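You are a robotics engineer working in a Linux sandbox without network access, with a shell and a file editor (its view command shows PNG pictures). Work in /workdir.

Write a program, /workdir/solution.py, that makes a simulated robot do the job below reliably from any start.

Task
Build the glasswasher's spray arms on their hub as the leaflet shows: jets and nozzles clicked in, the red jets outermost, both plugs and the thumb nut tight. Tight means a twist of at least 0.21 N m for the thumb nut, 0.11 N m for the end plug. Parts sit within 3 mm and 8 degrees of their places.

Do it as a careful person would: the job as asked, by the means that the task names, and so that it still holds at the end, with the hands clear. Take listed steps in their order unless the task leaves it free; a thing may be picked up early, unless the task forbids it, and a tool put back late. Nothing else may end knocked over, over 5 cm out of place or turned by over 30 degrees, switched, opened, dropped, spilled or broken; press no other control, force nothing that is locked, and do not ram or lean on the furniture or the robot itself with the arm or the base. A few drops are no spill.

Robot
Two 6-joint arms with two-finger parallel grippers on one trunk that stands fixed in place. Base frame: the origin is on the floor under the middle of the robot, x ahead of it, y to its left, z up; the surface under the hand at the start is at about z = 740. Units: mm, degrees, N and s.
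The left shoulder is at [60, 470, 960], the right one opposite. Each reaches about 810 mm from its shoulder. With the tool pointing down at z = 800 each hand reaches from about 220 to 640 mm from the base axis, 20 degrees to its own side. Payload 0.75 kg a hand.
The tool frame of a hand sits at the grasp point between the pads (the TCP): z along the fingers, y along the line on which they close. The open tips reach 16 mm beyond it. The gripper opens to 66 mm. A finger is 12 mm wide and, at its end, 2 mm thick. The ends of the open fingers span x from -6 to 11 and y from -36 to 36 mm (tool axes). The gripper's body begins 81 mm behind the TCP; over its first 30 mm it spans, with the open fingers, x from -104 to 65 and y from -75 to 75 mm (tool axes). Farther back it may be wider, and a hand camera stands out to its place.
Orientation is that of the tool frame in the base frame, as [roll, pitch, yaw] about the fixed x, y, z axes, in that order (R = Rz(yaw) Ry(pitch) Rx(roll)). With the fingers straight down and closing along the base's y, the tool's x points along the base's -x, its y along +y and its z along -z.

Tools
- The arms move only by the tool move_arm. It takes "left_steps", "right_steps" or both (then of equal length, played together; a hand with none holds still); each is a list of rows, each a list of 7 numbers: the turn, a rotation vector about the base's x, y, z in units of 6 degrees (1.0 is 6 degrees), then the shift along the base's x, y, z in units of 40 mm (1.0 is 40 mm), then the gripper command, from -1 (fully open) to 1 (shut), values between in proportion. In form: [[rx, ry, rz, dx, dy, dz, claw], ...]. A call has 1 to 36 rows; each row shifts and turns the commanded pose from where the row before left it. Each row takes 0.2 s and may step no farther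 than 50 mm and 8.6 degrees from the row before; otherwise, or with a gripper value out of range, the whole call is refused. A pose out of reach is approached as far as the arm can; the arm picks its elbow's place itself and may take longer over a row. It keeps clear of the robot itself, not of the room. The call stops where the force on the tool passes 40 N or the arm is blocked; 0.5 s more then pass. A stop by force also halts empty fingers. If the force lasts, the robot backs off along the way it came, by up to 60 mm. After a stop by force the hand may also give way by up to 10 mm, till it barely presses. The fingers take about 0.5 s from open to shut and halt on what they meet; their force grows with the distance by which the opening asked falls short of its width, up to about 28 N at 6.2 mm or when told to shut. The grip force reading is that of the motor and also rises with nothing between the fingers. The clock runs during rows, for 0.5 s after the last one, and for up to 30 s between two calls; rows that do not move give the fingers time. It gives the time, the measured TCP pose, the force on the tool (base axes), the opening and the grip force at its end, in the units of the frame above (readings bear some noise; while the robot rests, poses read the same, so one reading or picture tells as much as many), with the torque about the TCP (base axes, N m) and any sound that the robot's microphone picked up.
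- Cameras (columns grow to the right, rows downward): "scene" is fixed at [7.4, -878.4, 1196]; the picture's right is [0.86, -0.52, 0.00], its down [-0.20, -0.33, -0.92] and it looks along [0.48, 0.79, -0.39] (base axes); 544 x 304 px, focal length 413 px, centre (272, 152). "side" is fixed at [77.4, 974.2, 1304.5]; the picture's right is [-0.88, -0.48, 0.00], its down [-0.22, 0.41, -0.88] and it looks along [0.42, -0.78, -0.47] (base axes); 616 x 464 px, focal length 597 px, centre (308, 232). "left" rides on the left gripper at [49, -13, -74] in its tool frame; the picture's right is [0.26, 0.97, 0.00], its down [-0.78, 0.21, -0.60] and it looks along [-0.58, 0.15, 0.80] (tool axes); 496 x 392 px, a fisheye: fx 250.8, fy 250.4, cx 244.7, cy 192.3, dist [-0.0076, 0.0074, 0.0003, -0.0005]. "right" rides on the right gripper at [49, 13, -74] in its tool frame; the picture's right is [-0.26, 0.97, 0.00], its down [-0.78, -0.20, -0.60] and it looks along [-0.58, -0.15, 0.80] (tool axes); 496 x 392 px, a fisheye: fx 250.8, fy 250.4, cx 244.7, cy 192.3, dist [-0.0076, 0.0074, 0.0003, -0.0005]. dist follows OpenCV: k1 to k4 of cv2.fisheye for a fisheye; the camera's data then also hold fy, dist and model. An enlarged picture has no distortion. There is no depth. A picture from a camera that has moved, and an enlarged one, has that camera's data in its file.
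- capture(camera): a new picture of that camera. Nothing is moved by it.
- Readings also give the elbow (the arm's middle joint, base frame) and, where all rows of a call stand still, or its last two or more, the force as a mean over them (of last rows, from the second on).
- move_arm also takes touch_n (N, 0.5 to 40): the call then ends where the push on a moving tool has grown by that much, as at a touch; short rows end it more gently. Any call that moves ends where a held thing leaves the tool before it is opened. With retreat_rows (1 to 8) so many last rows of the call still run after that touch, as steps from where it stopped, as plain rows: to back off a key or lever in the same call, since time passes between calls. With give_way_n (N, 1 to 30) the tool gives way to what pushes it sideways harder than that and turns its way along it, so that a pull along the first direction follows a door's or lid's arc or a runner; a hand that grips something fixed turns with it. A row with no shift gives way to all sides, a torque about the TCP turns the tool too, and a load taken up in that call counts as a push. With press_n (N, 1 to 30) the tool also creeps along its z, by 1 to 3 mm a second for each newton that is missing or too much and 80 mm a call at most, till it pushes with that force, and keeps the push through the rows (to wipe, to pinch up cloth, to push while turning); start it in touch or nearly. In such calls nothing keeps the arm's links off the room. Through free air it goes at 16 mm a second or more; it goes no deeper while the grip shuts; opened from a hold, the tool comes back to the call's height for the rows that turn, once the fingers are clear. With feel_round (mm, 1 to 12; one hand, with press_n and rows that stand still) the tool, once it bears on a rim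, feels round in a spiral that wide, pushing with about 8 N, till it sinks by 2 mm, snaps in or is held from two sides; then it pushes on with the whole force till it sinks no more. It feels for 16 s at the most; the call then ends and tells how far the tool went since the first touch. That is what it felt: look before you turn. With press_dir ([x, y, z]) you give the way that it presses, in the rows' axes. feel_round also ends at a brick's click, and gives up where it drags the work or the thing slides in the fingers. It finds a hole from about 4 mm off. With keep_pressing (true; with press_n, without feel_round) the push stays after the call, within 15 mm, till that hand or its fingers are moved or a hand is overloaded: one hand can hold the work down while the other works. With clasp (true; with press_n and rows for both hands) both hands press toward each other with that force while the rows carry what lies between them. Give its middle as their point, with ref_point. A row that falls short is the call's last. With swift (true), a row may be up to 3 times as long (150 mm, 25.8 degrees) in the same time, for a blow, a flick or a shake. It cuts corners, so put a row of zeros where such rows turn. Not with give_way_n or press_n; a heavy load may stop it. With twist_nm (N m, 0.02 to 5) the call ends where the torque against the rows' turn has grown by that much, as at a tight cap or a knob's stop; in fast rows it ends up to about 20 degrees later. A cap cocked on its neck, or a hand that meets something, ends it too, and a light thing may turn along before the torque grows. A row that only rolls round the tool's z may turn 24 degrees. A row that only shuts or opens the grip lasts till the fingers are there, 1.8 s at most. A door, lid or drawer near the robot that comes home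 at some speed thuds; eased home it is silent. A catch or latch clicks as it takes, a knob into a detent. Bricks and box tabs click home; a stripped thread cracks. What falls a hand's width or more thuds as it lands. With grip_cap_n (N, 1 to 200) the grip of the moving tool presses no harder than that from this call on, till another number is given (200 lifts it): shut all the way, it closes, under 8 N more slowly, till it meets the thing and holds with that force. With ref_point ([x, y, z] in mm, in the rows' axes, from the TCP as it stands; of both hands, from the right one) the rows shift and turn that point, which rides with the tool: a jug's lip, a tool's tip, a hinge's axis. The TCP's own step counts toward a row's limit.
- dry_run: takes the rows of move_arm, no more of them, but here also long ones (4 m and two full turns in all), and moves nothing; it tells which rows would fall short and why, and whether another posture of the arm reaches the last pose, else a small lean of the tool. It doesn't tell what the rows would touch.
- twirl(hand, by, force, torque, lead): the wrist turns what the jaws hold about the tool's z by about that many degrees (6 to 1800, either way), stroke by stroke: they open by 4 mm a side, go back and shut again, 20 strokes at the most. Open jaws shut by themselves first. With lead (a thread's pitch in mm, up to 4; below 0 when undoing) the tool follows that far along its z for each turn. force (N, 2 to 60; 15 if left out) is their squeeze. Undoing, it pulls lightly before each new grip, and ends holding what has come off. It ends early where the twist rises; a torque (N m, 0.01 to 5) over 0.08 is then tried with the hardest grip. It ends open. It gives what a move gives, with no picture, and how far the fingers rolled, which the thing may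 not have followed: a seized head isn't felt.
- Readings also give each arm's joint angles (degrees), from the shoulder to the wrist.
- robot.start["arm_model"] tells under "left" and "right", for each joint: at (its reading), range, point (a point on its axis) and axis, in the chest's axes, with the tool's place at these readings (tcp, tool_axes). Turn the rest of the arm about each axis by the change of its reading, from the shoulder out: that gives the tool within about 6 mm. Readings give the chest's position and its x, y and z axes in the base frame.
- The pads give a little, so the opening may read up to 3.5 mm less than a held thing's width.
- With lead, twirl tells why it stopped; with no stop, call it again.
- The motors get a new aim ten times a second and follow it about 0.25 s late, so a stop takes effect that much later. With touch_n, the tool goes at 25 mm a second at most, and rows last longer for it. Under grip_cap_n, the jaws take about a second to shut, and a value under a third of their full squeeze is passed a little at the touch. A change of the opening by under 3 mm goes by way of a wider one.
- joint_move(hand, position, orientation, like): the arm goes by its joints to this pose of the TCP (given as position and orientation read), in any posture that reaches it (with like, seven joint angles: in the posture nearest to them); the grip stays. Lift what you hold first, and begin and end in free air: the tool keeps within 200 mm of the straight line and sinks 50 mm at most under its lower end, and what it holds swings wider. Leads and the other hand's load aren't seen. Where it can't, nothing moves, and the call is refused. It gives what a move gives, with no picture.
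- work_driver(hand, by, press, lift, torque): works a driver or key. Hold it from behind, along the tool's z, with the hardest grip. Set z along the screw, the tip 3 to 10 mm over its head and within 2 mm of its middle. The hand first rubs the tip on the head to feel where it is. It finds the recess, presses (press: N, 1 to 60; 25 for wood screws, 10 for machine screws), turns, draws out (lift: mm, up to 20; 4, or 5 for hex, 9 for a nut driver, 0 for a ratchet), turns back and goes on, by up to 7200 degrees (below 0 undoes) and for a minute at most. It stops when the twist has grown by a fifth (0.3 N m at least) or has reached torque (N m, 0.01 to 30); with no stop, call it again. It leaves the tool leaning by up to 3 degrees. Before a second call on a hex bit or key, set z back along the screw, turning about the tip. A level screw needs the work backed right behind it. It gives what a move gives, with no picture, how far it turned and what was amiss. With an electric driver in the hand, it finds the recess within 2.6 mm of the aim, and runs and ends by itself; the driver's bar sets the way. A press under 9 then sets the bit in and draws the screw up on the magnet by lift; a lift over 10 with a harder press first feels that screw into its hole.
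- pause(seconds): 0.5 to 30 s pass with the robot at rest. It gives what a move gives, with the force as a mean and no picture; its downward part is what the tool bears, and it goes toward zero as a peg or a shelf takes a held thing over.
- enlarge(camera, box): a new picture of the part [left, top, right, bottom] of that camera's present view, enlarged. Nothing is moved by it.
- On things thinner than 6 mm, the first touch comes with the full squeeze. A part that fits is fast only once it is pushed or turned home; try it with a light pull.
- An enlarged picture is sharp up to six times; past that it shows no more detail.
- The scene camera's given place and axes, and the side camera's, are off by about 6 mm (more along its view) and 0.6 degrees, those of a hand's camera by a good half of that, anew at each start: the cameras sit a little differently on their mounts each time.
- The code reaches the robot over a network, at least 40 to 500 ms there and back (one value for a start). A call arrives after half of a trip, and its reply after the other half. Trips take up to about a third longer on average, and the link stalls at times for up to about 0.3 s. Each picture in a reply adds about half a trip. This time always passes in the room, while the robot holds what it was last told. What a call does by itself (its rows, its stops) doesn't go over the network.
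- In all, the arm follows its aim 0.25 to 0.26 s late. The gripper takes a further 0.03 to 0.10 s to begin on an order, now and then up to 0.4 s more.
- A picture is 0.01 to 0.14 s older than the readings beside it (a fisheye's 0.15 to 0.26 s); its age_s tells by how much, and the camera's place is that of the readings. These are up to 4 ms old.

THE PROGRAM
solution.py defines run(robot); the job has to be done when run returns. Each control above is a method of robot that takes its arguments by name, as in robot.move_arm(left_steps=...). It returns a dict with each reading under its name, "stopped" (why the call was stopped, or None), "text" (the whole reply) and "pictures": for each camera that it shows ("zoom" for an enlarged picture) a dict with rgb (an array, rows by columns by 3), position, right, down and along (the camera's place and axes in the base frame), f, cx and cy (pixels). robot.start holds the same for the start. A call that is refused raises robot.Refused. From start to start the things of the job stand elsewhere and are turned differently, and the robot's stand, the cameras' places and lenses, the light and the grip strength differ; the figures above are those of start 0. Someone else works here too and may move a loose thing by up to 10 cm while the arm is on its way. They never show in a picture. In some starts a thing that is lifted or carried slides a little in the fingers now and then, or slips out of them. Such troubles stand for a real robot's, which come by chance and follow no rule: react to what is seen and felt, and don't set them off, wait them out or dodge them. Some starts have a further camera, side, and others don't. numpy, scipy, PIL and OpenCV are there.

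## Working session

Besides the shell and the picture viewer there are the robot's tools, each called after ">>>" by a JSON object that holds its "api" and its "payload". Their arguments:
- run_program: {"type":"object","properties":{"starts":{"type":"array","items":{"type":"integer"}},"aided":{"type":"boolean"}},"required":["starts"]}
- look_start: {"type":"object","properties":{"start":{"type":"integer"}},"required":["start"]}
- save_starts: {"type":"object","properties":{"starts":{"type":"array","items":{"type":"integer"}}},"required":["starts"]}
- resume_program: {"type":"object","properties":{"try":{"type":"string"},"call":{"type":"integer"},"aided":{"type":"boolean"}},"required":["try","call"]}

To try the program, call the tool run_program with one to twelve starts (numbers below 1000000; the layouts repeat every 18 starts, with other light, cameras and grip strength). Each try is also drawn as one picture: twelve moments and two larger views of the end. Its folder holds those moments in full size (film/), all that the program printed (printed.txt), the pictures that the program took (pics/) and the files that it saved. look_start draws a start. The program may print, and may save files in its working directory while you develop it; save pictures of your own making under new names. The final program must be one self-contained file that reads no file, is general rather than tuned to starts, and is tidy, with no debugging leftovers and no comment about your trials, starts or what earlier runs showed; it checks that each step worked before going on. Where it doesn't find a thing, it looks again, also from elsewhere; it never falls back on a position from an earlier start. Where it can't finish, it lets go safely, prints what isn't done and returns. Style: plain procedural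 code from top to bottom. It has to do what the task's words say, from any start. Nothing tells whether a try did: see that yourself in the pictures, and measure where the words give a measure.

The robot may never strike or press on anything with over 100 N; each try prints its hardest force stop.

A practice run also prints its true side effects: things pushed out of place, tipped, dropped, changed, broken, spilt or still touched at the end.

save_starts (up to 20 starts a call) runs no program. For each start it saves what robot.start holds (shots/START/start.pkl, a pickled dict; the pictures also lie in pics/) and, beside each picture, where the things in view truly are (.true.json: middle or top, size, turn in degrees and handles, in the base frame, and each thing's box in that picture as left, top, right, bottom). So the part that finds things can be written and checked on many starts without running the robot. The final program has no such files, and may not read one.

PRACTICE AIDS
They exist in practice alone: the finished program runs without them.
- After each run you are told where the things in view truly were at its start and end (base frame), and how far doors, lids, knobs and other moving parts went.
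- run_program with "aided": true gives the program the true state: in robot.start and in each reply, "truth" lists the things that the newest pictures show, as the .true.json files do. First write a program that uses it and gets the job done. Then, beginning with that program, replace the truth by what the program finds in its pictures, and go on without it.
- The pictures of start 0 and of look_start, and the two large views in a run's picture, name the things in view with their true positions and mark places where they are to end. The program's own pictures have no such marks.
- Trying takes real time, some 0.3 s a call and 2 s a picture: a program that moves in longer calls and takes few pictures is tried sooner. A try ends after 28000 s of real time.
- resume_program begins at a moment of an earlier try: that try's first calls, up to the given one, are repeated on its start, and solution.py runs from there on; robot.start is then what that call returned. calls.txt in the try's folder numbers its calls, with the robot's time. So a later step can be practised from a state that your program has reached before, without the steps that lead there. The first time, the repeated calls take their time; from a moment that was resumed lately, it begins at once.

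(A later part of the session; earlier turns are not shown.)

```bash
cd /workdir; cat dev/src/e_find.py dev/src/f_plan.py
```

```text
# ---------------------------------------------------------------- finding things from above

CELL, MAP_CORNER, MAP_SIZE = 2.0, np.array([210.0, -900.0]), (320, 900)


def map_points(height):
    cells = grid(np.arange(MAP_SIZE[0]), np.arange(MAP_SIZE[1]))
    return np.c_[MAP_CORNER + CELL * cells, np.full(len(cells), height)].reshape(MAP_SIZE + (3,))


def balance_colours(views):
    """Takes the colour of the steel table in each camera as its grey."""
    points = grid(np.arange(320, 740, 10), np.arange(-450, 450, 10), [TABLE])
    for hand in world.hands:
        seen = [(view, project(view, points)) for view in views if view.hand is hand]
        colours = np.vstack([sample(view.rgb, pixels)[sample(usable(view), pixels) == 255] for view, pixels in seen])
        low, high = np.percentile(colours[:, 1], [45, 70])
        hand.grey = np.median(colours[(colours[:, 1] >= low) & (colours[:, 1] <= high)], 0).astype(np.float32)


def colour_share(hand, rgb, hue):
    """How much each pixel has of a part's colour, from 0 to 1."""
    tone, depth, light = cv2.split(cv2.cvtColor(rgb.astype(np.float32) / hand.grey, cv2.COLOR_RGB2HSV))
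    if hue == "black":
        return np.clip((0.75 - light) / 0.4, 0, 1) * np.clip((0.45 - depth) / 0.15, 0, 1)
    off = np.abs((tone - hue + 180) % 360 - 180) / (1 if hue < 90 else 2.5)
    return np.clip((13 - off) / 6, 0, 1) * np.clip((depth - 0.27) / 0.2, 0, 1) * np.clip((light - 0.1) / 0.15, 0, 1)


def top_view(views, height, hues=()):
    """The mean edges and colours of the views, as they fall on a level plane."""
    points, total = map_points(height)[::4, ::4], np.full(MAP_SIZE, 0.05, np.float32)
    sums = {key: np.zeros(MAP_SIZE, np.complex64 if key == "edges" else np.float32) for key in ("edges",) + tuple(hues)}
    for view in views:
        line = points - view.place
        coarse = np.dstack([project(view, points), (250 / norm(line)) ** 2 * np.abs(unit(line)[..., 2]) ** 2
                            * (line @ view.axes[:, 2] > 0)]).astype(np.float32)
        fine = cv2.warpAffine(coarse, np.array([[4.0, 0, 0], [0, 4, 0]]), MAP_SIZE[::-1], borderMode=cv2.BORDER_REPLICATE)
        pixels = np.ascontiguousarray(fine[..., :2])
        weight = fine[..., 2] * (cv2.erode(cv2.remap(usable(view), pixels, None, cv2.INTER_NEAREST), np.ones((3, 3))) > 0)
        rgb = cv2.remap(cv2.GaussianBlur(view.rgb, (0, 0), 0.6), pixels, None, cv2.INTER_LINEAR)
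        field = edge_field(brightness(rgb), 0.025)
        sums["edges"] += weight * (-field[..., 0] + 1j * field[..., 1])
        for hue in hues:
            sums[hue] += weight * colour_share(view.hand, rgb, hue)
        total += weight
    return {key: value / total for key, value in sums.items()}


def peaks(score, apart, count):
    """Values and cells of the highest peaks that lie so many mm apart."""
    score, found = score.copy(), []
    for _ in range(count):
        row, column = np.unravel_index(score.argmax(), score.shape)
        found.append((float(score[row, column]), (row, column)))
        cv2.circle(score, (int(column), int(row)), int(apart / CELL), -9, -1)
    return found


def match_outline(kind, edges, height, yaws, barred):
    """The score and pose of the best match of a shape whose top edges lie on the plane of the edge map."""
    solid = SHAPES[kind].solids[0]
    level = 7.5 if kind == "scrap screen" else solid.edges[:, 2].max()
    outline = solid.edges[(np.abs(solid.edges[:, 2] - level) < 0.1) & (solid.edges[:, 0] < 200)]
    spectrum = fft2(cv2.GaussianBlur(edges.real, (0, 0), 0.8) + 1j * cv2.GaussianBlur(edges.imag, (0, 0), 0.8))
    best = (-np.inf,)
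    for yaw in yaws:
        cells, tangents = outline[:, :3] @ about(2, yaw).T / CELL, outline[:, 3:] @ about(2, yaw).T
        pattern = np.zeros(MAP_SIZE, np.complex64)
        np.add.at(pattern, tuple(cells[:, :2].round().astype(int).T), -(tangents[:, 0] + 1j * tangents[:, 1]) ** 2)
        best = max(best, peaks(ifft2(spectrum * fft2(pattern).conj()).real / len(outline) - barred, 0, 1)[0] + (yaw,))
    score, cell, yaw = best
    return score, new_thing(kind, np.r_[MAP_CORNER + CELL * np.array(cell), height - level], about(2, yaw))


def best_views(views, point, count):
    """The views that show a point free of the fingers and from nearest."""
    around = point + grid([-25, 0, 25], [-25, 0, 25], [0])
    worth = [np.mean(sample(usable(view), project(view, around)) == 255) ** 2 / norm(point - view.place)
             * (unit(point - view.place) @ view.axes[:, 2] > 0.5) for view in views]
    return [views[i] for i in np.argsort(worth)[::-1][:count]]


def covered(things, margin):
    """The cells of the map that lie within a margin of the things."""
    points, mask = map_points(0), np.zeros(MAP_SIZE, bool)
    for thing in things:
        near = norm(points[..., :2] - thing.place[:2]) < thing.shape.reach + margin + 20
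        mask[near] |= plan_distance(thing, points[near]) < margin
    return mask


def find_leaflet(points):
    """The leaning board that holds most of the features behind the parts."""
    points, best = points[(points[:, 0] > 650) & (points[:, 0] < 1000) & (points[:, 2] > TABLE + 15)], (0,)
    for yaw in np.arange(-30, 30, 0.5):
        axes = about(2, yaw) @ about(1, -60)
        counts, limits = np.histogram(points @ axes[:, 2], np.arange(-700, 100, 4))
        best = max(best, (counts.max(), yaw, limits[counts.argmax()] + 2))
    axes = about(2, best[1]) @ about(1, -60)
    across = np.percentile((points @ axes[:, 1])[np.abs(points @ axes[:, 2] - best[2]) < 4], [1, 99]).mean()
    foot = axes @ [0, across, best[2]]
    return new_thing("leaflet", foot + axes[:, 0] * ((TABLE - foot[2]) / axes[2, 0] + 150), axes)


def find_outline(kind, maps, heights, yaws, barred, views, trays):
    """The best match of a flat-topped thing outside the barred cells, fitted to the views."""
    score, thing = max((match_outline(kind, maps[height]["edges"], height, yaws, barred) for height in heights),
                       key=lambda match: match[0])
    log("outline", kind, score, thing.place)  #DBG
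    if kind != "table":
        thing.place[2] = floor_height(thing.place, trays)
        thing = fit(thing, best_views(views, middle_of(thing), 4), [2, 2, 1, 0, 0, 1], tries=150)
    return thing if score > 0.27 else None


def colour_spots(kind, colours, barred, count):
    """Patches of a part's colour and size, as upright parts."""
    shape = SHAPES[kind]
    distance = norm(grid(np.arange(-20, 21), np.arange(-20, 21))).reshape(41, 41) * CELL - shape.spread
    inner, outer = distance < 0, (distance > 5) & (distance < 12)
    score = cv2.filter2D(colours[shape.hue], -1, inner / inner.sum() - outer / outer.sum()) - barred
    spots = peaks(score, 2 * shape.spread - 2, count + 1)
    log("spots", kind, np.array([value for value, _ in spots]) * 10, [MAP_CORNER + CELL * np.array(cell) for _, cell in spots[-2:]])  #DBG
    places = [MAP_CORNER + CELL * np.array(cell) for value, cell in spots[:count] if value > 0.15]
    return [new_thing(kind, np.r_[place, floor_height(place, world.trays + [world.hub])]) for place in places]


def top_views(views):
    hues = {shape.hue for shape in SHAPES.values()} - {None}
    return {height: top_view(views, height, hues if height == 757 else ()) for height in (740, 751, 757, 763, 770)}


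def find_fixtures(views, maps):
    """Notes the table, the trays and the rack, and returns the hub; None if one of them isn't seen."""
    trays, square, nowhere = [], np.arange(-15, 15.1, 1), np.zeros(MAP_SIZE, bool)
    table = find_outline("table", maps, [740], square / 3, nowhere, views, trays)
    for kind in ("mat tray", "steel tray", "rack"):
        trays.append(find_outline(kind, maps, [751], square, ~covered(trays[-1:], 0) if kind == "rack" else nowhere, views, trays))
        if not (table and trays[-1]):
            return None
    world.table, world.trays = table, trays
    yaws, barred = np.arange(0, 180, 2), covered(trays, 30)
    if world.hub:
        yaws = bearing(world.hub.axes[:, 0]) + np.arange(-44, 45, 2)
        barred |= norm((map_points(0) - world.hub.place)[..., :2]) > 130
    return find_outline("hub", maps, [751], yaws, barred, views, trays)


def find_parts(views, maps, wanted):
    """The loose parts on the table, as many of each kind as the list names."""
    parts, off_table = [], ~covered([world.table], 12) | (distance_to(world.leaflet, map_points(757)) < 0)
    off_table |= covered([handle_of(world.hub)], 8)
    for kind in ("wash arm", "rinse arm", "scrap screen", "thumb nut", "spacer sleeve", "thrust washer", "red jet",
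                 "blue jet", "nozzle", "bearing ring", "end plug"):
        if kind not in wanted:
            continue
        doubted = sum(0.15 * covered([spot], 6) for spot in world.missed if spot.kind == kind and not is_aloft(spot))
        shape, barred = SHAPES[kind], (off_table | covered(parts, 5)) + doubted * SHAPES[kind].small
        if shape.hue is None:
            heights = {"wash arm": [763, 770], "rinse arm": [757, 763], "scrap screen": [751]}.get(kind, [751, 757, 763])
            yaws = [0] if shape.round else np.arange(0, 180, 1.5)
            parts += filter(None, [find_outline(kind, maps, heights, yaws, barred, views, world.trays)])
        else:
            unlikely = 0.3 * covered(world.trays[:1] + [world.hub], 3) * (shape.hue == "black")
            parts += colour_spots(kind, maps[757], barred + unlikely, wanted.count(kind))
    return parts


# ---------------------------------------------------------------- keeping clear

BODY_BALLS = np.array([(x, y, -96, 16) for x in (-8, 8) for y in range(-60, 61, 24)]
                      + [(x, y, z, 18) for x, z in ((47, -88), (50, -115)) for y in (-24, 0, 24)]
                      + [(-88, 0, -114, 24), (-55, 0, -130, 24), (-25, 0, -125, 24), (0, 0, -145, 42), (0, 0, -200, 42)], float)


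def hand_balls(opening):
    """Balls (x, y, z, radius in the tool's axes) that fill the gripper."""
    balls, table = [], np.array(FINGER)[::-1]
    for z in (15.6, 10, 2, -9, -24, -42, -62):
        back, front, inner, outer = (np.interp(z, table[:, 0], column) for column in table.T[1:])
        radius = (outer - inner) / 2
        balls += [(x, side * (opening / 2 + inner + radius), z, radius) for side in (-1, 1)
                  for x in np.linspace(back + radius, front - radius, 3)]
    return np.vstack([balls, BODY_BALLS])


def thing_balls(shape):
    """Balls, in its own axes, that cover a thing."""
    points = grid(np.linspace(-1, 1, 2 * int(shape.blocks[:, 0].max() / 20) + 1),
                  np.linspace(-1, 1, 2 * int(shape.blocks[:, 1].max() / 20) + 1))
    radius = min(shape.blocks[:, 1].max(), 15)
    points = points * (shape.blocks[:, :2].max(0) - radius)
    return np.c_[points, np.full((len(points), 2), [min(shape.middle, radius - 2), radius])]


def points_of(thing):
    """Middles and radii of the balls that cover a thing where it is."""
    balls = thing_balls(thing.shape)
    return thing.place + balls[:, :3] @ thing.axes.T, balls[:, 3]


def obstacles(*without):
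    return [thing for thing in world.room + world.trays + [world.hub] + world.loose + list(world.fitted.values())
            if not any(thing is other for other in without)]


def clearance(hand, joints, balls, things, far=40.0):
    """The least gap between the things and the forearm or the tool's balls, at each row of joint angles."""
    places, axes = pose_of(hand, joints)
    elbows, wrists = elbow_and_wrist(hand, joints)
    forearm = wrists[:, None] + np.array([[0.2], [0.4], [0.6]]) * (elbows - wrists)[:, None]
    points = np.hstack([places[:, None] + balls[:, :3] @ inverse(axes), forearm]).reshape(-1, 3)
    radii, gaps = np.tile(np.r_[balls[:, 3], [40] * 3], len(joints)), np.full(len(points), far)
    x, y, bottom = points[:, 0].copy(), points[:, 1].copy(), points[:, 2] - radii - far
    for thing in things:
        span, top = thing.shape.reach + far + radii, thing.place[2] + thing.shape.height
        top = top if thing.axes[2, 2] > 0.999 else top + thing.shape.reach
        near = np.flatnonzero((bottom < top) & (np.abs(x - thing.place[0]) < span) & (np.abs(y - thing.place[1]) < span))
        gaps[near] = np.minimum(gaps[near], distance_to(thing, points[near]) - radii[near])
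    return gaps.reshape(len(joints), -1).min(1)


def carried_balls(hand):
    balls = hand_balls(hand.opening if hand.held is None else hand.span)
    if hand.held is None:
        return balls
    own = thing_balls(hand.held.shape)
    return np.vstack([balls, np.c_[hand.hold[0] + own[:, :3] @ hand.hold[1].T, own[:, 3]]])


def route(hand, goal):
    """A short path of joint angles to the goal that rises over, or draws back from, whatever is in the way."""
    start = true_joints(hand)
    length = path_lengths(hand, np.linspace(start, goal, 12))[-1]
    count = int(np.clip(length / 18, 3, 70))
    nodes = grid(np.arange(count), np.arange(20), np.arange(3))
    joints = (start + nodes[:, :1] / (count - 1) * (goal - start) + nodes[:, 1:2] * [0, -1.8, 0, 0, 1.8, 0]
              + nodes[:, 2:] * [0, -7.0, 14, 0, -7, 0])
    joints[:, 4] = np.clip(joints[:, 4], min(start[4], goal[4], 16), max(start[4], goal[4], 116))
    gaps = clearance(hand, joints, carried_balls(hand), obstacles(hand.held))
    toll = 1 + ((40 - gaps) / 13) ** 4 + 1e4 * (joint_margin(hand, joints) < -4)
    a, b = cKDTree(nodes).query_pairs(1.8, output_type="ndarray").T
    lengths = norm((nodes[a] - nodes[b]) * [length / count + 1, 15, 45]) * (toll[a] + toll[b])
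    before = dijkstra(coo_matrix((lengths, (a, b)), shape=(len(nodes),) * 2), False, 0, True)[1]
    chain = [(count - 1) * 60]
    while chain[-1]:
        chain.append(before[chain[-1]])
    path = joints[chain[::-1]]
    padded = np.vstack([2 * path[0] - path[:0:-1], path, 2 * path[-1] - path[-2::-1]])
    if gaps[chain].min() < 8: log("route tight", gaps[chain[::-1]])  #DBG
    return gaussian_filter1d(padded, 1.0, axis=0)[len(path):2 * len(path) - 1]


# ---------------------------------------------------------------- choosing grips

# A grip is (lean from the part's axis, extra height, azimuth about that axis, roll). Its style is what stays the same
# when the part is carried; a roll of 90 degrees holds a lying part by its ends.
STYLES = np.vstack([grid(np.arange(-172.5, 181, 7.5), [0, 3.5], [0], [0]), grid([0], [0, 1.5], [0], [-90, 90])])
GRIP_DEPTH, GAP, HOVER = 4.5, 4.0, 42.0


def is_endwise(grip):
    return np.abs(np.asarray(grip)[..., 3]) > 45


def grip_width(thing, grip):
    return thing.shape.height if is_endwise(grip) else thing.shape.width


def grip_pose(thing, grip):
    """The tool's pose on a thing; the tips stay above the foot of the band by which it is held."""
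    lean, extra, azimuth, roll = np.moveaxis(np.asarray(grip, float), -1, 0)
    low, high = thing.shape.band
    low += np.maximum(1.5 + (thing.shape.width / 2 + GAP) * np.abs(np.sin(np.radians(roll))), high - low - 14)
    cosine, sine = np.cos(np.radians(lean)), np.abs(np.sin(np.radians(lean)))
    height = np.where(cosine > 0, np.minimum(low + GRIP_DEPTH * cosine + 5 * sine + extra, max(high, 8) + 2 * cosine),
                      np.minimum(low + 5, thing.shape.height - 2 + GRIP_DEPTH * cosine - 5 * sine) - extra)
    height, depth = np.where(is_endwise(grip), thing.shape.middle, height), GRIP_DEPTH - extra * is_endwise(grip)
    axes = thing.axes @ tool_axes(azimuth, lean, roll)
    return thing.place + height[..., None] * thing.axes[:, 2] - apply(axes, FINGERTIP - depth[..., None] * UP), axes


def pose_costs(hand, places, axes, opening, things, rise=15.0):
    """What each pose of the tool costs: awkward postures and narrow room, there or on the way in, cost more."""
    joints, tilt = joints_of(hand, places, axes), tilt_of(-axes[..., 2])
    before = joints_of(hand, places - HOVER * axes[..., 2], axes)
    margin = np.minimum(joint_margin(hand, joints), joint_margin(hand, joints_of(hand, places + rise * UP, axes)))
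    good = (margin > 1.5) & (joint_margin(hand, before) > -3) & (tilt < 63)
    costs = np.full(len(places), np.inf)
    if good.any():
        balls = hand_balls(min(66, opening))
        balls[:, 3] += np.interp(balls[:, 2], [-90, 0, 10], [4, -1, -2])
        room = np.minimum(clearance(hand, joints[good], balls, things, 15),
                          clearance(hand, before[good], hand_balls(min(66, opening + 22)), things, 15))
        costs[good] = 8 * np.exp(-room) + 0.5 * np.exp(-room / 6)
    return (costs + (tilt / 45) ** 4 + 0.5 * (axes[:, 2, 0] > 0.1) + 3 * np.exp(-np.maximum(margin, 0) / 5)
            + (joints[:, 3] / 200) ** 2 + (joints[:, 5] / 200) ** 2)


def grip_costs(hand, thing, grips, things, gap=GAP, rise=15.0):
    shallow = grips[:, 1] * (0.25 if thing.shape.height < 10 else 0.03)
    return (pose_costs(hand, *grip_pose(thing, grips), grip_width(thing, grips[0]) + 2 * gap, things, rise)
            + ((grips[:, 0] - 10) / 90) ** 2 + shallow + (wrap(grips[:, 3], 90) / 10) ** 2 + is_endwise(grips))


def best_grips(thing, things, gap=GAP, may_roll=False):
    """By hand and style, the cost of the best grip on a thing in this pose, and that grip."""
    may_roll = may_roll and (not thing.shape.round or abs(thing.axes[2, 2]) < 0.5)
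    turns = grid([0], [0], np.arange(0, 360, 12 if thing.shape.round else 180), np.arange(-12, 13, 6) if may_roll else [0])
    grips = (STYLES[:, None] + turns).reshape(-1, 4)
    likely = tilt_of(-grip_pose(thing, grips)[1][..., 2]) < 63
    costs = np.full((len(world.hands), len(grips)), np.inf)
    for own, hand in zip(costs, world.hands):
        for group in filter(np.any, (likely & is_endwise(grips), likely & ~is_endwise(grips))):
            own[group] = grip_costs(hand, thing, grips[group], things, gap)
    costs = costs.reshape(len(world.hands), len(STYLES), -1)
    return Record(costs=costs.min(2), grips=grips[np.arange(len(STYLES)) * len(turns) + costs.argmin(2)])
```

```bash
cd /workdir; cat dev/src/g_act.py dev/src/h_moves.py dev/src/i_hub.py
```

```text
# ---------------------------------------------------------------- moving the hands

def park_joints(hand):
    return joints_of(hand, np.array([340, hand.side * 560, 980]), tool_axes(hand.side * 10, -10))


def lead(hand, joints):
    """Takes the hand through free air; False if the move was stopped."""
    hand.bias = np.zeros(6)
    return follow([(hand, route(hand, joints))], rest=1)


def park(hand):
    if np.abs(true_joints(hand) - park_joints(hand)).max() > 8:
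        lead(hand, park_joints(hand))


def travel(hand, place, axes):
    """Takes the hand to a pose with the other hand out of its way."""
    park(next(other for other in world.hands if other is not hand))
    return lead(hand, joints_of(hand, place, axes))


def glide(hand, place, axes, speed=12.0, **options):
    """A short straight move; False if it was stopped."""
    here, held = true_pose(hand)
    share = np.linspace(0, 1, int(norm(place - here) / 15) + 2)[1:, None]
    waypoints = joints_of(hand, here + share * (place - here), turn(share * turn_of(axes @ held.T)) @ held)
    done = follow([(hand, waypoints)], speed, **options)
    log("      glide", (true_pose(hand)[0] - place), "F", np.array(reading(hand, "force")), options.get("force", ""))  #DBG
    return done


def settle(hand, place, axes, tolerance, tries=4):
    """Glides to a pose in free air and corrects what sag and friction leave over; False if it doesn't get there."""
    for attempt in range(tries):
        if not glide(hand, place, axes):
            return False
        here, held = true_pose(hand)
        miss = norm((here + held @ FINGERTIP - place - axes @ FINGERTIP) * [1, 1, 0.4])
        hand.bias = np.clip(hand.bias + 0.45 * (true_joints(hand) - joints_of(hand, place, axes)), -1, 1)
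        if miss < tolerance + 0.15 * attempt:
            break
    return miss < tolerance + 2.5


def relax(hand):
    """Takes the strain out of the joints, so that the hand stays where it is when it lets go."""
    read = joints_of(hand, *read_pose(hand))
    play([(hand, within_rows(hand, np.linspace(hand.command, read - sag_and_friction(read)[0] - hand.bias / 2, 3)[1:]))])


def back_off(hand, distance=HOVER):
    place, axes = true_pose(hand)
    return glide(hand, place - distance * axes[:, 2], axes, 20, rest=1)


def set_jaws(hand, opening):
    hand.opening = float(np.clip(opening, 0, 66))
    play([(hand, np.tile(hand.command, (3, 1)))])


def is_gripped(hand):
    """Whether the opening of the shut fingers is that of the thing they reached for."""
    return -4.5 < reading(hand, "opening") - hand.span < 1


def held_pose(hand):
    place, axes = true_pose(hand)
    return posed(hand.held, place + axes @ hand.hold[0], axes @ hand.hold[1])


def note_hold(hand, thing, place, axes):
    """Notes how the thing sits in the tool when that has this pose."""
    hand.hold = (axes.T @ (thing.place - place), axes.T @ thing.axes)


def tool_for(hand, place, axes):
    """The tool's pose that brings the held thing to this pose."""
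    tool = axes @ hand.hold[1].T
    return place - tool @ hand.hold[0], tool


# ---------------------------------------------------------------- planning a part's way

NO_WAY = Record(cost=np.inf, goal=None)


def widened(thing, margin):
    """The area that a thing covers, with a margin."""
    blocks = thing.shape.blocks[:1] + [margin, margin, margin, 0, 0, 0]
    return Record(place=thing.place, axes=thing.axes, shape=shape_of(thing.shape.solids, blocks))


def intrudes(part, areas):
    points, radii = points_of(part)
    return any((plan_distance(area, points) < radii).any() for area in areas)


def staying(part):
    """The loose parts that are not moved to make room for this one: small ones make room for large ones."""
    return [other for other in world.loose if other is not part and (part.shape.small or not other.shape.small)]


def blockers(part, poses):
    """The small parts that have to be moved before a large one can take these poses."""
    areas = [] if part.shape.small else [widened(pose, 20) for pose in poses]
    return [other for other in world.loose if other.shape.small and intrudes(other, areas)]


def room_at(points, things):
    """How far points on the table lie from the things, the hub, the trays' rims and the table's edge."""
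    return np.min([plan_distance(thing, points) for thing in things + [world.hub]]
                  + [np.abs(plan_distance(tray, points) + 2) - 3 for tray in world.trays]
                  + [-plan_distance(world.table, points) - 10, distance_to(world.leaflet, points)], 0)


def waiting_poses(part, avoid, hands):
    """A few good poses, with their tolls, in which the part can wait within reach of all these hands."""
    places = grid(np.arange(280, 660, 10), np.arange(-700, 701, 10), [TABLE])
    places[:, 2] = floor_height(places, world.trays)
    room = np.where(places[:, 2] > TABLE + 10, 0, room_at(places, avoid + staying(part)))
    poses, tree = [], cKDTree(places[:, :2])
    for yaw in [0] if part.shape.round else range(0, 180, 15):
        spare, lines = room - part.shape.spread, [(places - hand.shoulder) * [1, 1, 0] for hand in hands]
        reach = [norm(line) for line in lines]
        if not part.shape.round:
            length = np.linspace(-1, 1, 25)[:, None] * (part.shape.spread - 10) * heading(yaw)
            cells = tree.query((places[:, None] + length)[..., :2], distance_upper_bound=8)[1]
            spare = np.r_[room, 0][cells].min(1) - part.shape.width / 2
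            reach = [60 + np.hypot(np.maximum(np.abs(line @ heading(yaw)) - 90, 0), line @ heading(yaw + 90)) for line in lines]
        tolls = np.maximum(np.max(reach, 0) - 570, 0) / 30 + norm(places - part.place) / (300 if len(hands) == 1 else 1500)
        tolls = np.where(spare > 3, tolls + 5 * np.exp(-spare / 8), np.inf)
        for _ in range(3 if part.shape.round else 1):
            if np.isfinite(tolls.min()):
                poses.append((tolls.min(), posed(part, places[tolls.argmin()], about(2, yaw))))
                tolls[norm(places - places[tolls.argmin()]) < 70] = np.inf
    poses = sorted(poses, key=lambda pose: pose[0])[:5]
    return poses + (lying_poses(poses[:2]) if part.axes[2, 2] < 0.5 else [])


def lying_poses(poses):
    """The part on its side, in all directions, at the places of these upright poses."""
    sides = about(2, np.arange(0, 360, 45)) @ about(1, 90)
    return [(toll, posed(pose, pose.place + pose.shape.spread * UP - pose.shape.middle * axes[:, 2], axes))
            for toll, pose in poses for axes in sides]


def handle_of(thing):
    """Where a thing is pushed along: the hub by its boss, a part by a spot on its top."""
    if thing.kind == "hub":
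        return new_thing("boss", thing.place)
    return new_thing("spot", thing.place + thing.shape.height * thing.axes[:, 2])


def swing_strain(hand, places):
    """A cost for drawing the hub to these places: the arm's first joint is too weak to draw it across the arm."""
    lever = np.cross(world.hub.place - hand.shoulder, unit((places - world.hub.place) * [1, 1, 0]))[..., 2]
    return 2 * (lever / 400) ** 6


def plan_slide(thing, place):
    """The best hand and grip for sliding a thing to a place; the hub is too heavy to follow by friction alone."""
    grips, best = grid(np.arange(-52.5, 53, 7.5), [0], np.arange(0, 360, 12), [0]), NO_WAY
    for hand in world.hands:
        worst = np.zeros(len(grips))
        for there in np.linspace(thing.place, place, 4):
            now = posed(thing, there, thing.axes)
            worst = np.maximum(worst, grip_costs(hand, handle_of(now), grips, obstacles(thing) + [now] * (thing is world.hub), 7, 25))
        if thing is world.hub:
            worst += swing_strain(hand, place) + 5 * np.cos(np.radians(grips[:, 2] - bearing(place - thing.place))) ** 4
        if worst.min() < best.cost:
            best = Record(cost=worst.min(), part=thing, hand=hand, grip=grips[worst.argmin()], goal=now, slides=True)
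    return best


def sliding_places(part):
    """Places to which a flat part can be slid."""
    points, radii = points_of(part)
    shifts = np.array([length * heading(way) for length in ((20, 60) if part.shape.round else (50, 90, 130))
                       for way in range(0, 360, 20)])
    gaps = room_at(points + np.linspace(0, 1, 14)[:, None, None, None] * shifts[:, None], staying(part)) - radii
    return part.place + shifts[(gaps > np.minimum(gaps[0] - 1, 10)).all((0, 2))]


def way_of(part, goal):
    return [posed(part, place, part.axes) for place in np.linspace(part.place, goal.place, 6)[1:]]


def plan_fetch(part, end, things, limit):
    """The cheapest slide under a limit that brings a part to where it can be gripped."""
    best = Record(cost=limit)
    for place in sliding_places(part):
        there = posed(part, place, part.axes)
        grips = best_grips(there, things, may_roll=True).costs
        rest = (4 + len(blockers(part, way_of(part, there)))
                + (min((grips + end.costs).min(), grips.min() + end.costs.min() + 9) if end else grips.min() + 2))
        if rest < best.cost:
            leg = plan_slide(part, place)
            best = min(best, Record(**{**vars(leg), "cost": rest + leg.cost / 2}), key=lambda option: option.cost)
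    return best if best.cost < limit else NO_WAY


def plan_way(part, seat, avoid):
    """The first leg of the cheapest way to the seat, or just out of the way if there is no seat.

    A leg keeps one grip; between two legs the part waits on the table.
    """
    def leg(first, second, goal, more):
        costs = first.costs + second.costs
        best = np.unravel_index(costs.argmin(), costs.shape)
        return Record(cost=costs[best] + more, part=part, hand=world.hands[best[0]], grip=first.grips[best], goal=goal,
                      slides=False)

    things = obstacles(part)
    start, end = best_grips(part, things, may_roll=True), seat and best_grips(seat, things, 3)
    legs = [NO_WAY, leg(start, end, seat, 0)] if seat else [NO_WAY]
    things = obstacles(*world.loose) + staying(part)
    if legs[-1].cost > 5 and np.isfinite(start.costs.min()):
        taker = world.hands[start.costs.min(1).argmin()]
        stops = [Record(toll=toll + len(blockers(part, [pose])), pose=pose, on=best_grips(pose, things),
                        off=best_grips(pose, things, may_roll=True))
                 for hands in (world.hands, [taker]) for toll, pose in waiting_poses(part, avoid, hands)]
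        onward = np.array([leg(stop.off, end, seat, 3).cost if seat else 0 for stop in stops])
        if seat:
            between = np.array([[leg(a.off, b.on, None, 3 + b.toll).cost for b in stops] for a in stops])
            onward = np.minimum(onward, (between + onward).min(-1, initial=np.inf))
        legs += [leg(start, stop.on, stop.pose, rest + stop.toll / 2) for stop, rest in zip(stops, onward)]
    best = min(legs, key=lambda option: option.cost)
    if best.cost > 7 and start.costs.min() > 3 and not part.shape.stem and part.axes[2, 2] > 0.9:
        best = min(best, plan_fetch(part, end, things, best.cost), key=lambda option: option.cost)
    if best.goal is not None and best.goal is not seat:
        poses = way_of(part, best.goal) if best.slides else [best.goal]
        for other in blockers(part, poses):
            return plan_way(other, None, avoid + [widened(pose, 22) for pose in poses])
    return best


# ---------------------------------------------------------------- a site for the hub

def keep_out(site):
    """The areas that have to be free for sliding the hub to a site and for building on it there."""
    way = np.linspace(world.hub.place, site, int(norm(site - world.hub.place) / 25) + 2)
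    return ([new_thing("round the plate", place, world.hub.axes) for place in way]
            + [new_thing(kind, site, world.hub.axes) for kind in ("under the wash arm", "under the rinse arm")])


def in_the_way(areas):
    """The loose parts that reach into the areas; the parts that go on before the arms may lie under these."""
    early = [kind for kind, *_ in STEPS[:WASH_ARM + 1]]
    return [part for part in world.loose if intrudes(part, areas[:-2] if part.kind in early else areas)]


def site_costs(sites):
    """How awkward it is to build at each site; the plugs and the nut need a hand nearly straight above them."""
    def reach(offsets):
        points = sites[:, None] + np.array(offsets) @ world.hub.axes.T
        return np.min([norm((points - hand.shoulder)[..., :2]) for hand in world.hands], 0).max(1)

    way = np.linspace(world.hub.place, sites, 6)
    rim = way[:, :, None] + edge_of(rectangle(200, 140), 0, 20)[:, :3] @ world.hub.axes.T
    gaps, shift = np.min([plan_distance(tray, rim).min(2) for tray in world.trays], 0), norm(sites - world.hub.place)
    free = ((gaps[-1] > 18) & (gaps > np.minimum(gaps[0] - 1, 18)).all(0) & (plan_distance(world.table, rim[-1]).max(1) < -12)
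            & (sites[:, 0] - np.abs(world.hub.axes[0, :2] * [162, 129]).max() > 225))
    screws, nozzles = np.maximum(reach([(162, 0, 0), (-162, 0, 0)]), reach([(0, 0, 0)]) + 8), reach([(0, 115, 0), (0, -115, 0)])
    return (np.where(free | (shift < 1), 0, np.inf) + (np.maximum(screws - 570, 0) / 22) ** 2
            + (np.maximum(nozzles - 620, 0) / 30) ** 2 + shift / 400 + 1.0 * (shift > 1)
            + np.min([swing_strain(hand, sites) for hand in world.hands], 0) / 2)


def building_cost(site):
    """What it costs to clear the site and to put the screen and both arms on there; thought through, not done."""
    hub, loose, areas = world.hub, world.loose, keep_out(site)
    cost = 0.6 * len(in_the_way(areas))
    world.loose = [posed(part, part.place, part.axes) for part in loose if not part.shape.small]
    for part in in_the_way(areas):
        leg = plan_way(part, None, areas)
        cost += leg.cost + 1
        move_to(part, leg.goal or part)
    cost += min(plan_hub_slide(site).cost, 15) / 3 if norm(site - hub.place) > 1 else 0
    world.hub = posed(hub, site, hub.axes)
    for step in (0, WASH_ARM, RINSE_ARM):
        cost += sum(min(plan_way(part, seat_of(step), keep_out(site)).cost, 60) / 1.5 for part in loose_for(step))
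        world.loose = [part for part in world.loose if part.kind != STEPS[step][0]]
        world.fitted[step] = seat_of(step)
    world.hub, world.loose, world.fitted = hub, loose, {}
    return cost


def choose_site():
    """The place for the hub where building costs least, with the cost of getting it there."""
    sites = np.vstack([world.hub.place, grid(np.arange(320, 600, 10), np.arange(-450, 451, 10), [world.hub.place[2]])])
    costs, best = site_costs(sites), (np.inf, world.hub.place)
    for _ in range(40):
        index = costs.argmin()
        if costs[index] + 3 >= best[0]:
            break
        best = min(best, (costs[index] + building_cost(sites[index]), sites[index]), key=lambda option: option[0])
        costs[(norm(sites - sites[index]) < 35) & (np.arange(len(sites)) > 0)], costs[index] = np.inf, np.inf
    log("site", best, site_costs(best[1][None]))  #DBG
    return best[1]


def plan_hub_slide(site):
    """The slide to the site, or as far toward it as one grip serves."""
    legs = [(plan_slide(world.hub, world.hub.place + share * (site - world.hub.place)), share) for share in (1, 0.75, 0.5, 0.25)]
    return min(legs, key=lambda option: option[0].cost - 12 * option[1])[0]
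```

```bash
cd /workdir; cat dev/src/j_see.py dev/src/dbg.py dev/y1.py dev/final.py dev/mk.sh dev/mkfinal.sh
```

```text
# ---------------------------------------------------------------- looking over the table

SURVEY = [(330, 520, 990, 5, -20), (440, 570, 970, 25, -20), (530, 480, 970, -10, -20), (560, 330, 970, -50, -5),
          (330, 330, 1000, -20, -15), (320, 150, 1000, -35, 0), (470, 170, 980, -55, 12), (540, 230, 960, -30, 42),
          (560, 230, 960, -135, -8), (400, 260, 980, 50, 8), (480, 400, 970, 130, -10)]


def sweep(shift):
    """Pictures from both hands over the whole table; the right hand mirrors the left, some poses ahead of it."""
    views = []
    for index in range(len(SURVEY)):
        moves = []
        for hand, ahead in zip(world.hands, (0, 5)):
            x, y, z, yaw, lean = SURVEY[(index + ahead) % len(SURVEY)] + np.array(shift)
            hand.opening, hand.bias = 66.0, np.zeros(6)
            moves.append((hand, [joints_of(hand, np.array([x, hand.side * y, z]), tool_axes(hand.side * yaw, lean))]))
        follow(moves, rest=2)
        views += [take_view(hand) for hand in world.hands]
    return views


def follow_carriers():
    """Sets the fitted parts where their carriers now have them; the arms keep their play."""
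    for step, part in sorted(world.fitted.items()):
        seat = seat_of(step)
        if part.shape.round or norm(part.place - seat.place) > 5 or angle_between(part.axes[:, 0], seat.axes[:, 0]) > 7:
            move_to(part, posed(seat, seat.place + part.proud * seat.axes[:, 2], seat.axes))


def survey():
    """Finds the fixtures and all loose parts; while one is missing, it looks again from other places."""
    wanted, views = [kind for step, (kind, *_) in enumerate(STEPS) if step not in world.fitted], []
    log("SURVEY")  #DBG
    for shift in ((0, 0, 0, 0, 0), (-25, 35, 15, -15, 0), (-10, -30, 10, 15, 5)):
        for hand in world.hands if world.hub else ():
            park(hand)
        views += sweep(shift)
        if world.hub is None:
            world.leaflet = find_leaflet(calibrate(views))
            world.room = [new_thing("ground", [0, 0, TABLE]), new_thing("crossbar", [60, 0, TABLE]), world.leaflet]
            balance_colours(views)
        maps = top_views(views)
        hub = find_fixtures(views, maps)
        if hub and world.hub:
            move_to(world.hub, hub)
            follow_carriers()
        world.hub = world.hub or hub
        if world.hub:
            world.loose = find_parts(views, maps, wanted)
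            if len(world.loose) == len(wanted):
                return
    if world.hub is None:
        raise RuntimeError("the hub or a tray was not found")


# ---------------------------------------------------------------- looking closely

def look(hand, point, size):
    """An enlarged picture of about so many mm round a point."""
    place, axes = camera_pose(hand, *true_pose(hand))
    half = np.clip(hand.lens.focal[0] * size / norm(point - place) / 2, 42, 150)
    middle = np.clip(to_pixels(hand.lens, (point - place) @ axes), half, hand.lens.size - half)
    return take_view(hand, np.r_[middle - half, middle + half].round())


def on_plane(view, pixels, height):
    lines = rays(view, pixels)
    return view.place + lines * (height - view.place[2]) / np.minimum(lines[..., 2:], -0.05)


def silhouette(part, view):
    """The area that a small part covers in the picture, at a quarter of its size."""
    mask = np.zeros(view.lens.size[::-1] // 4, np.uint8)
    rings = [project(view, part.place + np.c_[circle(radius, count=16), np.full(16, height)] @ part.axes.T)
             for radius, height in part.shape.profile if radius]
    for pair in zip(rings[:-1], rings[1:]):
        cv2.fillConvexPoly(mask, cv2.convexHull(np.clip(4 * np.vstack(pair) - 6, -1e5, 1e5).astype(np.int32)), 1, shift=4)
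    return mask


def colour_patch(part, view):
    """The patch of the part's colour next to where it is expected, and the pixels whose colour can be trusted."""
    size = tuple(view.lens.size // 4)
    pixels = grid(np.arange(size[1]), np.arange(size[0]))[:, ::-1].reshape(size[::-1] + (2,)) * 4 + 1.5
    middle, trusted = project(view, middle_of(part)), cv2.resize(usable(view), size, interpolation=cv2.INTER_AREA) == 255
    if part.shape.hue is None:
        return Record(share=0 * trusted, trusted=0 * trusted, middle=middle, area=1)
    for other in obstacles(part):
        if other.shape.hue == part.shape.hue and norm(other.place - part.place) < 90:
            trusted &= cv2.dilate(silhouette(other, view), np.ones((5, 5))) == 0
        if part.shape.hue == "black" and other.kind in ("mat tray", "rack", "hub"):
            trusted &= plan_distance(other, on_plane(view, pixels, TABLE + 9)) > 8
    share = colour_share(view.hand, cv2.resize(view.rgb, size, interpolation=cv2.INTER_AREA), part.shape.hue) * trusted
    scale, area = view.lens.focal[0] / norm(part.place - view.place), silhouette(part, view).sum() + 1
    for _ in range(5):
        near = share * (norm(pixels - middle) < scale * (np.hypot(part.shape.spread, part.shape.middle) + 4))
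        middle = ((near[..., None] * pixels).sum((0, 1)) + 0.1 * area * middle) / (near.sum() + 0.1 * area)
    return Record(share=near, trusted=trusted, middle=middle, area=area)


def overlap(part, view, patch):
    """How well the part's silhouette and the patch agree; 0.8 where the colours tell nothing."""
    mask = silhouette(part, view) * patch.trusted
    return (((mask * patch.share).sum() + 0.08 * patch.area) / (np.maximum(mask, patch.share).sum() + 0.1 * patch.area))


def resting_pose(part, view, patch, axes):
    """The part with these axes, resting on the floor where the patch is."""
    radii, heights = np.transpose(part.shape.profile)
    lowest = ((heights - part.shape.middle) * axes[2, 2] - radii * norm(axes[:2, 2])).min()
    floor = part.place[2] if is_aloft(part) else floor_height(middle_of(part), world.trays + [world.hub])
    level, pixel = floor - lowest, patch.middle
    for _ in range(2):
        pose = posed(part, on_plane(view, pixel, level) - part.shape.middle * axes[:, 2], axes)
        cells = np.argwhere(silhouette(pose, view) * patch.trusted)
        pixel = pixel + (patch.middle - cells.mean(0)[::-1] * 4 - 1.5 if len(cells) > 0.3 * patch.area else 0)
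    return pose


def identify(part, view):
    """The pose of a small part in a picture: as expected, or else leaning, lying or upside down."""
    patch, others = colour_patch(part, view), [thing for thing in world.fitted.values() if thing is not part]

    def tried(pose, tilt, tries):
        result = fit(pose, [view], [2.5, 2.5, 2, tilt, tilt, 0], pose.axes, others, tries=tries)
        result.overlap = overlap(result, view, patch)
        result.score = result.support + result.overlap + 0.05 * (result.axes[2, 2] > 0.99)
        return result

    best = tried(part, 4, 400)
    if best.support < 0.55 or best.overlap < 0.78:
        poses = [resting_pose(part, view, patch, about(2, yaw) @ about(1, tilt)) for tilt in range(0, 181, 18)
                 for yaw in np.linspace(0, 360, int(20 * np.sin(np.radians(tilt)) + 1.5), endpoint=False)]
        likely = sorted(poses, key=lambda pose: -overlap(pose, view, patch))[:6]
        plain = [poses[0], poses[-1]] + [pose for pose in poses if abs(pose.axes[2, 2]) < 0.1][::2]
        plain += [posed(part, part.place, about(2, yaw) @ about(1, 16)) for yaw in range(0, 360, 45) if is_aloft(part)]
        rough = sorted([tried(pose, 10, 120) for pose in likely + plain], key=lambda pose: -pose.score)
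        best = max([best] + [tried(pose, 5, 300) for pose in rough[:3]], key=lambda pose: pose.score)
    if best.axes[2, 2] < 0 and part.kind in ("bearing ring", "spacer sleeve", "thrust washer"):
        best.place, best.axes = best.place + part.shape.height * best.axes[:, 2], best.axes @ about(0, 180)
    return best if best.overlap > 0.55 else Record(**{**vars(best), "support": 0.0})


def unspun(thing, axes):
    """A round thing turned about its own axis so that it comes nearest to these axes."""
    between = thing.axes.T @ axes
    spin = np.degrees(np.arctan2(between[1, 0] - between[0, 1], between[0, 0] + between[1, 1]))
    return posed(thing, thing.place, thing.axes @ about(2, spin * thing.shape.round))


def inspect(hand, thing, doubt=1.0):
    """Measures a loose thing from where the hand is; False if it isn't there."""
    if thing.shape.small:
        result = identify(thing, look(hand, middle_of(thing), 35 + 4 * thing.shape.spread))
    else:
        views, others = [look(hand, middle_of(thing), 300)], list(world.fitted.values())
        tilt = 0.3 if thing is world.hub else 1.0
        spread = np.array([3, 3, 2, tilt, tilt, 0 if thing.shape.round else 1.5 * doubt])
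        result = fit(thing, views, spread, others=others)
        if result.support < 0.45 or doubt > 1:
            wider = fit(thing, views, spread * [3, 3, 2, 3, 3, 2], others=others, tries=1500)
            result = max(result, fit(wider, views, np.minimum(spread, 2), others=others), key=lambda pose: pose.support)
    log("  inspect", thing.kind, "v", len(DBG.views) - 1, result.place, "d", result.place - thing.place, "tilt", tilt_of(result.axes[:, 2]), "sup", result.support, getattr(result, "overlap", ""))  #DBG
    if result.support > 0.33:
        move_to(thing, unspun(result, thing.axes))
    return result.support > 0.33


def see_held(hand):
    """Measures how the part sits in the fingers."""
    part, (place, axes) = held_pose(hand), true_pose(hand)
    views, others = [look(hand, middle_of(part), min(4.5 * part.shape.spread, 250))], list(world.fitted.values())
    result = fit(part, views, [2, 0.7, 2, 1, 5, 1], axes, others)
    if result.support < 0.45:
        wider = fit(part, views, [5, 0.8, 5, 2, 18, 2], axes, others, tries=1200)
        result = max(result, wider, key=lambda pose: pose.support)
    log("  held", "v", len(DBG.views) - 1, axes.T @ (result.place - part.place), axes.T @ turn_of(result.axes @ part.axes.T), "sup", result.support)  #DBG
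    if result.support > 0.3:
        note_hold(hand, result, place, axes)


def see_carrier(hand, step, others):
    """Measures the hub or arm that the step's part goes on; False if it isn't where it was."""
    carrier = carrier_of(step)
    riders = [seat_of(other) for other in world.done if other != step and STEPS[other][1] == STEPS[step][1] is not None]
    others = others + [world.hub] * (carrier is not world.hub) + [
        thing for other, thing in world.fitted.items() if thing is not carrier and not (thing.shape.stem and other in world.done)]
    if carrier is world.hub:
        views = [look(hand, carrier.place + 135 * UP, 80), look(hand, carrier.place + 10 * UP, 400)]
        spread = [2, 2, 1.5, 0.3, 0.3, 0.7]
    else:
        views = [look(hand, seat_of(step).place + 10 * UP, 130), look(hand, middle_of(carrier), 400)]
        spread = [2, 2, 2, 1.2, 1.2, 2.5]
    result = fit(carrier, views, spread, carrier.axes, others, riders)
    log("  carrier", "v", len(DBG.views) - 2, result.place, "d", result.place - carrier.place, turn_of(result.axes @ carrier.axes.T), "sup", result.support, result.count)  #DBG
    if result.support > 0.25:
        move_to(carrier, result)
        follow_carriers()
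    return result.support > 0.25 or result.count < 20


import pickle, time, traceback, os
np.set_printoptions(precision=1, suppress=True, linewidth=200)
DBG = Record(views=[], file=None, truth={}, on=True, t0=time.time())
def log(*a):
    if not DBG.on: return
    if DBG.file is None: DBG.file = open('log.txt', 'w')
    a = [round(float(x), 2) if isinstance(x, (float, np.floating)) else x for x in a]
    print('%6.1f' % world.reading.get('time', 0), *a, file=DBG.file, flush=True)
def plain(x):
    return x
def debug_view(view, reply):
    view.number = len(DBG.views)
    d = {k: v for k, v in vars(view).items() if k not in ('hand', 'rgb')}
    d.update(hand=view.hand.name, truth=reply.get('truth'), time=world.reading['time'], held=getattr(view.hand.held, 'kind', None))
    DBG.views.append(d); os.makedirs('views',exist_ok=True); cv2.imwrite(f'views/{view.number}.png',view.rgb)
def debug_save():
    hands = [{k: v for k, v in vars(h).items() if k in ('name', 'side', 'shoulder', 'offset', 'given_mount', 'mount', 'lens')} for h in world.hands]
    pickle.dump(dict(views=DBG.views, hands=hands, extra=getattr(DBG, 'extra', None)), open('log.pkl', 'wb'))
def guarded(fn, robot):
    try: fn(robot)
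    except Exception:
        log(traceback.format_exc()); print(traceback.format_exc()[-400:])
    finally:
        log('cpu', time.process_time(), 'MB', __import__('resource').getrusage(0).ru_maxrss//1024, 'wall', time.time() - DBG.t0); debug_save()


TRUE_NAME={'hub':'spray arm hub','blue jet':'wash jet','red jet':'drive jet','nozzle':'rinse nozzle'}
def gauge(things,T):
    "rigid 2D map from truth to my frame, and the residuals"
    A=[];B=[];N=[]
    for t in T:
        c=[p for p in things if TRUE_NAME.get(p.kind,p.kind)==t['name']]
        if not c: N.append(t['name']+' MISSING'); continue
        mid=lambda p:p.place+p.shape.height/2*p.axes[:,2]
        p=min(c,key=lambda p:norm(mid(p)-t['centre']))
        if norm(mid(p)-t['centre'])>30: N.append(t['name']+' WRONG'); continue
        A.append(t['centre']);B.append(mid(p))
    A=np.array(A,float);B=np.array(B); a=A.mean(0);b=B.mean(0); z=((B-b)[:,0]+1j*(B-b)[:,1])@((A-a)[:,0]-1j*(A-a)[:,1]); R=about(2,np.degrees(np.angle(z)))
    return R,b-R@a,B-b-(A-a)@R.T,N
def start_no(): return int(os.getcwd().split('_start')[-1].split('/')[0].split('_')[0])
def cached_survey(s):
    set_calibration(np.load(f'/workdir/runs/sv{s}/cal.npy'),[])
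    L=pickle.load(open(f'/workdir/runs/sv{s}/things.pkl','rb')); T=[new_thing(*a) for a in L]
    world.trays,world.room,world.table,world.hub,world.loose=T[:3],T[3:6],T[6],T[7],T[8:]; world.leaflet=T[5]; world.fitted={}
    for h,g in zip(world.hands,np.load(f'/workdir/runs/sv{s}/grey.npy')): h.grey=g
DBG.calls=0
def debug_fit(f,views,others):
    for v in views:
        if getattr(v,'number',None) is not None and v.number<len(DBG.views): DBG.views[v.number].setdefault('drawn',[]).append(np.vstack([visible_edges(t,v,f+list(others))[1] for t in f]).astype(np.float32))
def debug_call(name,args,reply):
    DBG.calls+=1
    if reply.get('truth'): DBG.truth=reply['truth']
    odd={k:v for k,v in reply.items() if not k.startswith(('left','right','chest')) and 'times;' not in k and 'so far' not in k and k not in('stopped','text','time','pictures','truth')}
    if reply['stopped'] or odd: log('      ',name,reply['stopped'] or '',odd or '')
def checkpoint(tag):
    log('CHECKPOINT',tag,'call',DBG.calls)
    d={k:v for k,v in vars(world).items() if k not in('robot',)}; d['reading']={k:v for k,v in world.reading.items() if k!='pictures'}
    pickle.dump((d,DBG.calls),open(f'cp_{tag}.pkl','wb'))
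def restore(robot):
    "dev/resume.txt names a checkpoint"
    if robot.start['time']<.01: return False
    d,DBG.calls=pickle.load(open('/workdir/runs/'+open('/workdir/dev/resume.txt').read().strip(),'rb')); vars(world).update(d); world.robot=robot
    for t in world.loose+list(world.fitted.values())+[world.hub]: t.shape=SHAPES[t.kind]; t.proud=getattr(t,"proud",0.)
    world.done=d.get('done',set(range(world.next))); world.missed=d.get('missed',[])
    for h in world.hands: h.bias=getattr(h,'bias',np.zeros(6)); h.span=getattr(h,'span',0.)
    return True
DBG.extra=[]
def debug_lag(hand,reply,options):
    if not options and not reply['stopped']: DBG.extra.append(dict(hand=hand.name,cmd=hand.command.copy(),q=joints_of(hand,*read_pose(hand)),F=reading(hand,'force'),M=reading(hand,'moment'),t=reply['time'],held=getattr(hand.held,'kind',None),bias=hand.bias.copy()))

def main(robot):
    if not restore(robot):
        set_up(robot); world.next=-1
        for hand in world.hands: anchor(hand)
        if CACHED: cached_survey(start_no()%18)
        else: survey()
        checkpoint('survey')
    if world.next<0: prepare_site(); world.next=0; checkpoint('site')
    build()
    for hand in world.hands: park(hand)
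    print('ALL DONE'); log('ALL DONE')
CACHED=False
def run(robot): guarded(main,robot)


def stand_down(hand):
    """Sets down what the hand still holds and takes the hand clear of the work."""
    try:
        if hand.held:
            set_aside(hand)
        park(hand)
    except (RuntimeError, world.robot.Refused) as trouble:
        print(f"The {hand.name} hand could not be cleared: {trouble}")


def run(robot):
    set_up(robot)
    try:
        for hand in world.hands:
            anchor(hand)
        survey()
        prepare_site()
        build()
    except (RuntimeError, robot.Refused) as trouble:
        print(f"Stopped: {trouble}")
    for hand in world.hands if world.hub else ():
        stand_down(hand)
    left_over = [kind for step, (kind, *_) in enumerate(STEPS) if step not in world.done]
    print("Not done: " + ", ".join(left_over) if left_over else "The spray arms are built.")
#!/bin/bash
# mk.sh X : solution = sources + dbg + dev/X.py
cd /workdir; cat dev/src/[a-y]_*.py dev/src/dbg.py dev/$1.py > solution.py; python3 -m py_compile solution.py && wc -l solution.py
#!/bin/bash
# the clean, self-contained program
cd /workdir; cat dev/src/[a-y]_*.py dev/final.py | grep -v '#DBG' > solution.py; python3 -m py_compile solution.py && wc -l solution.py
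```

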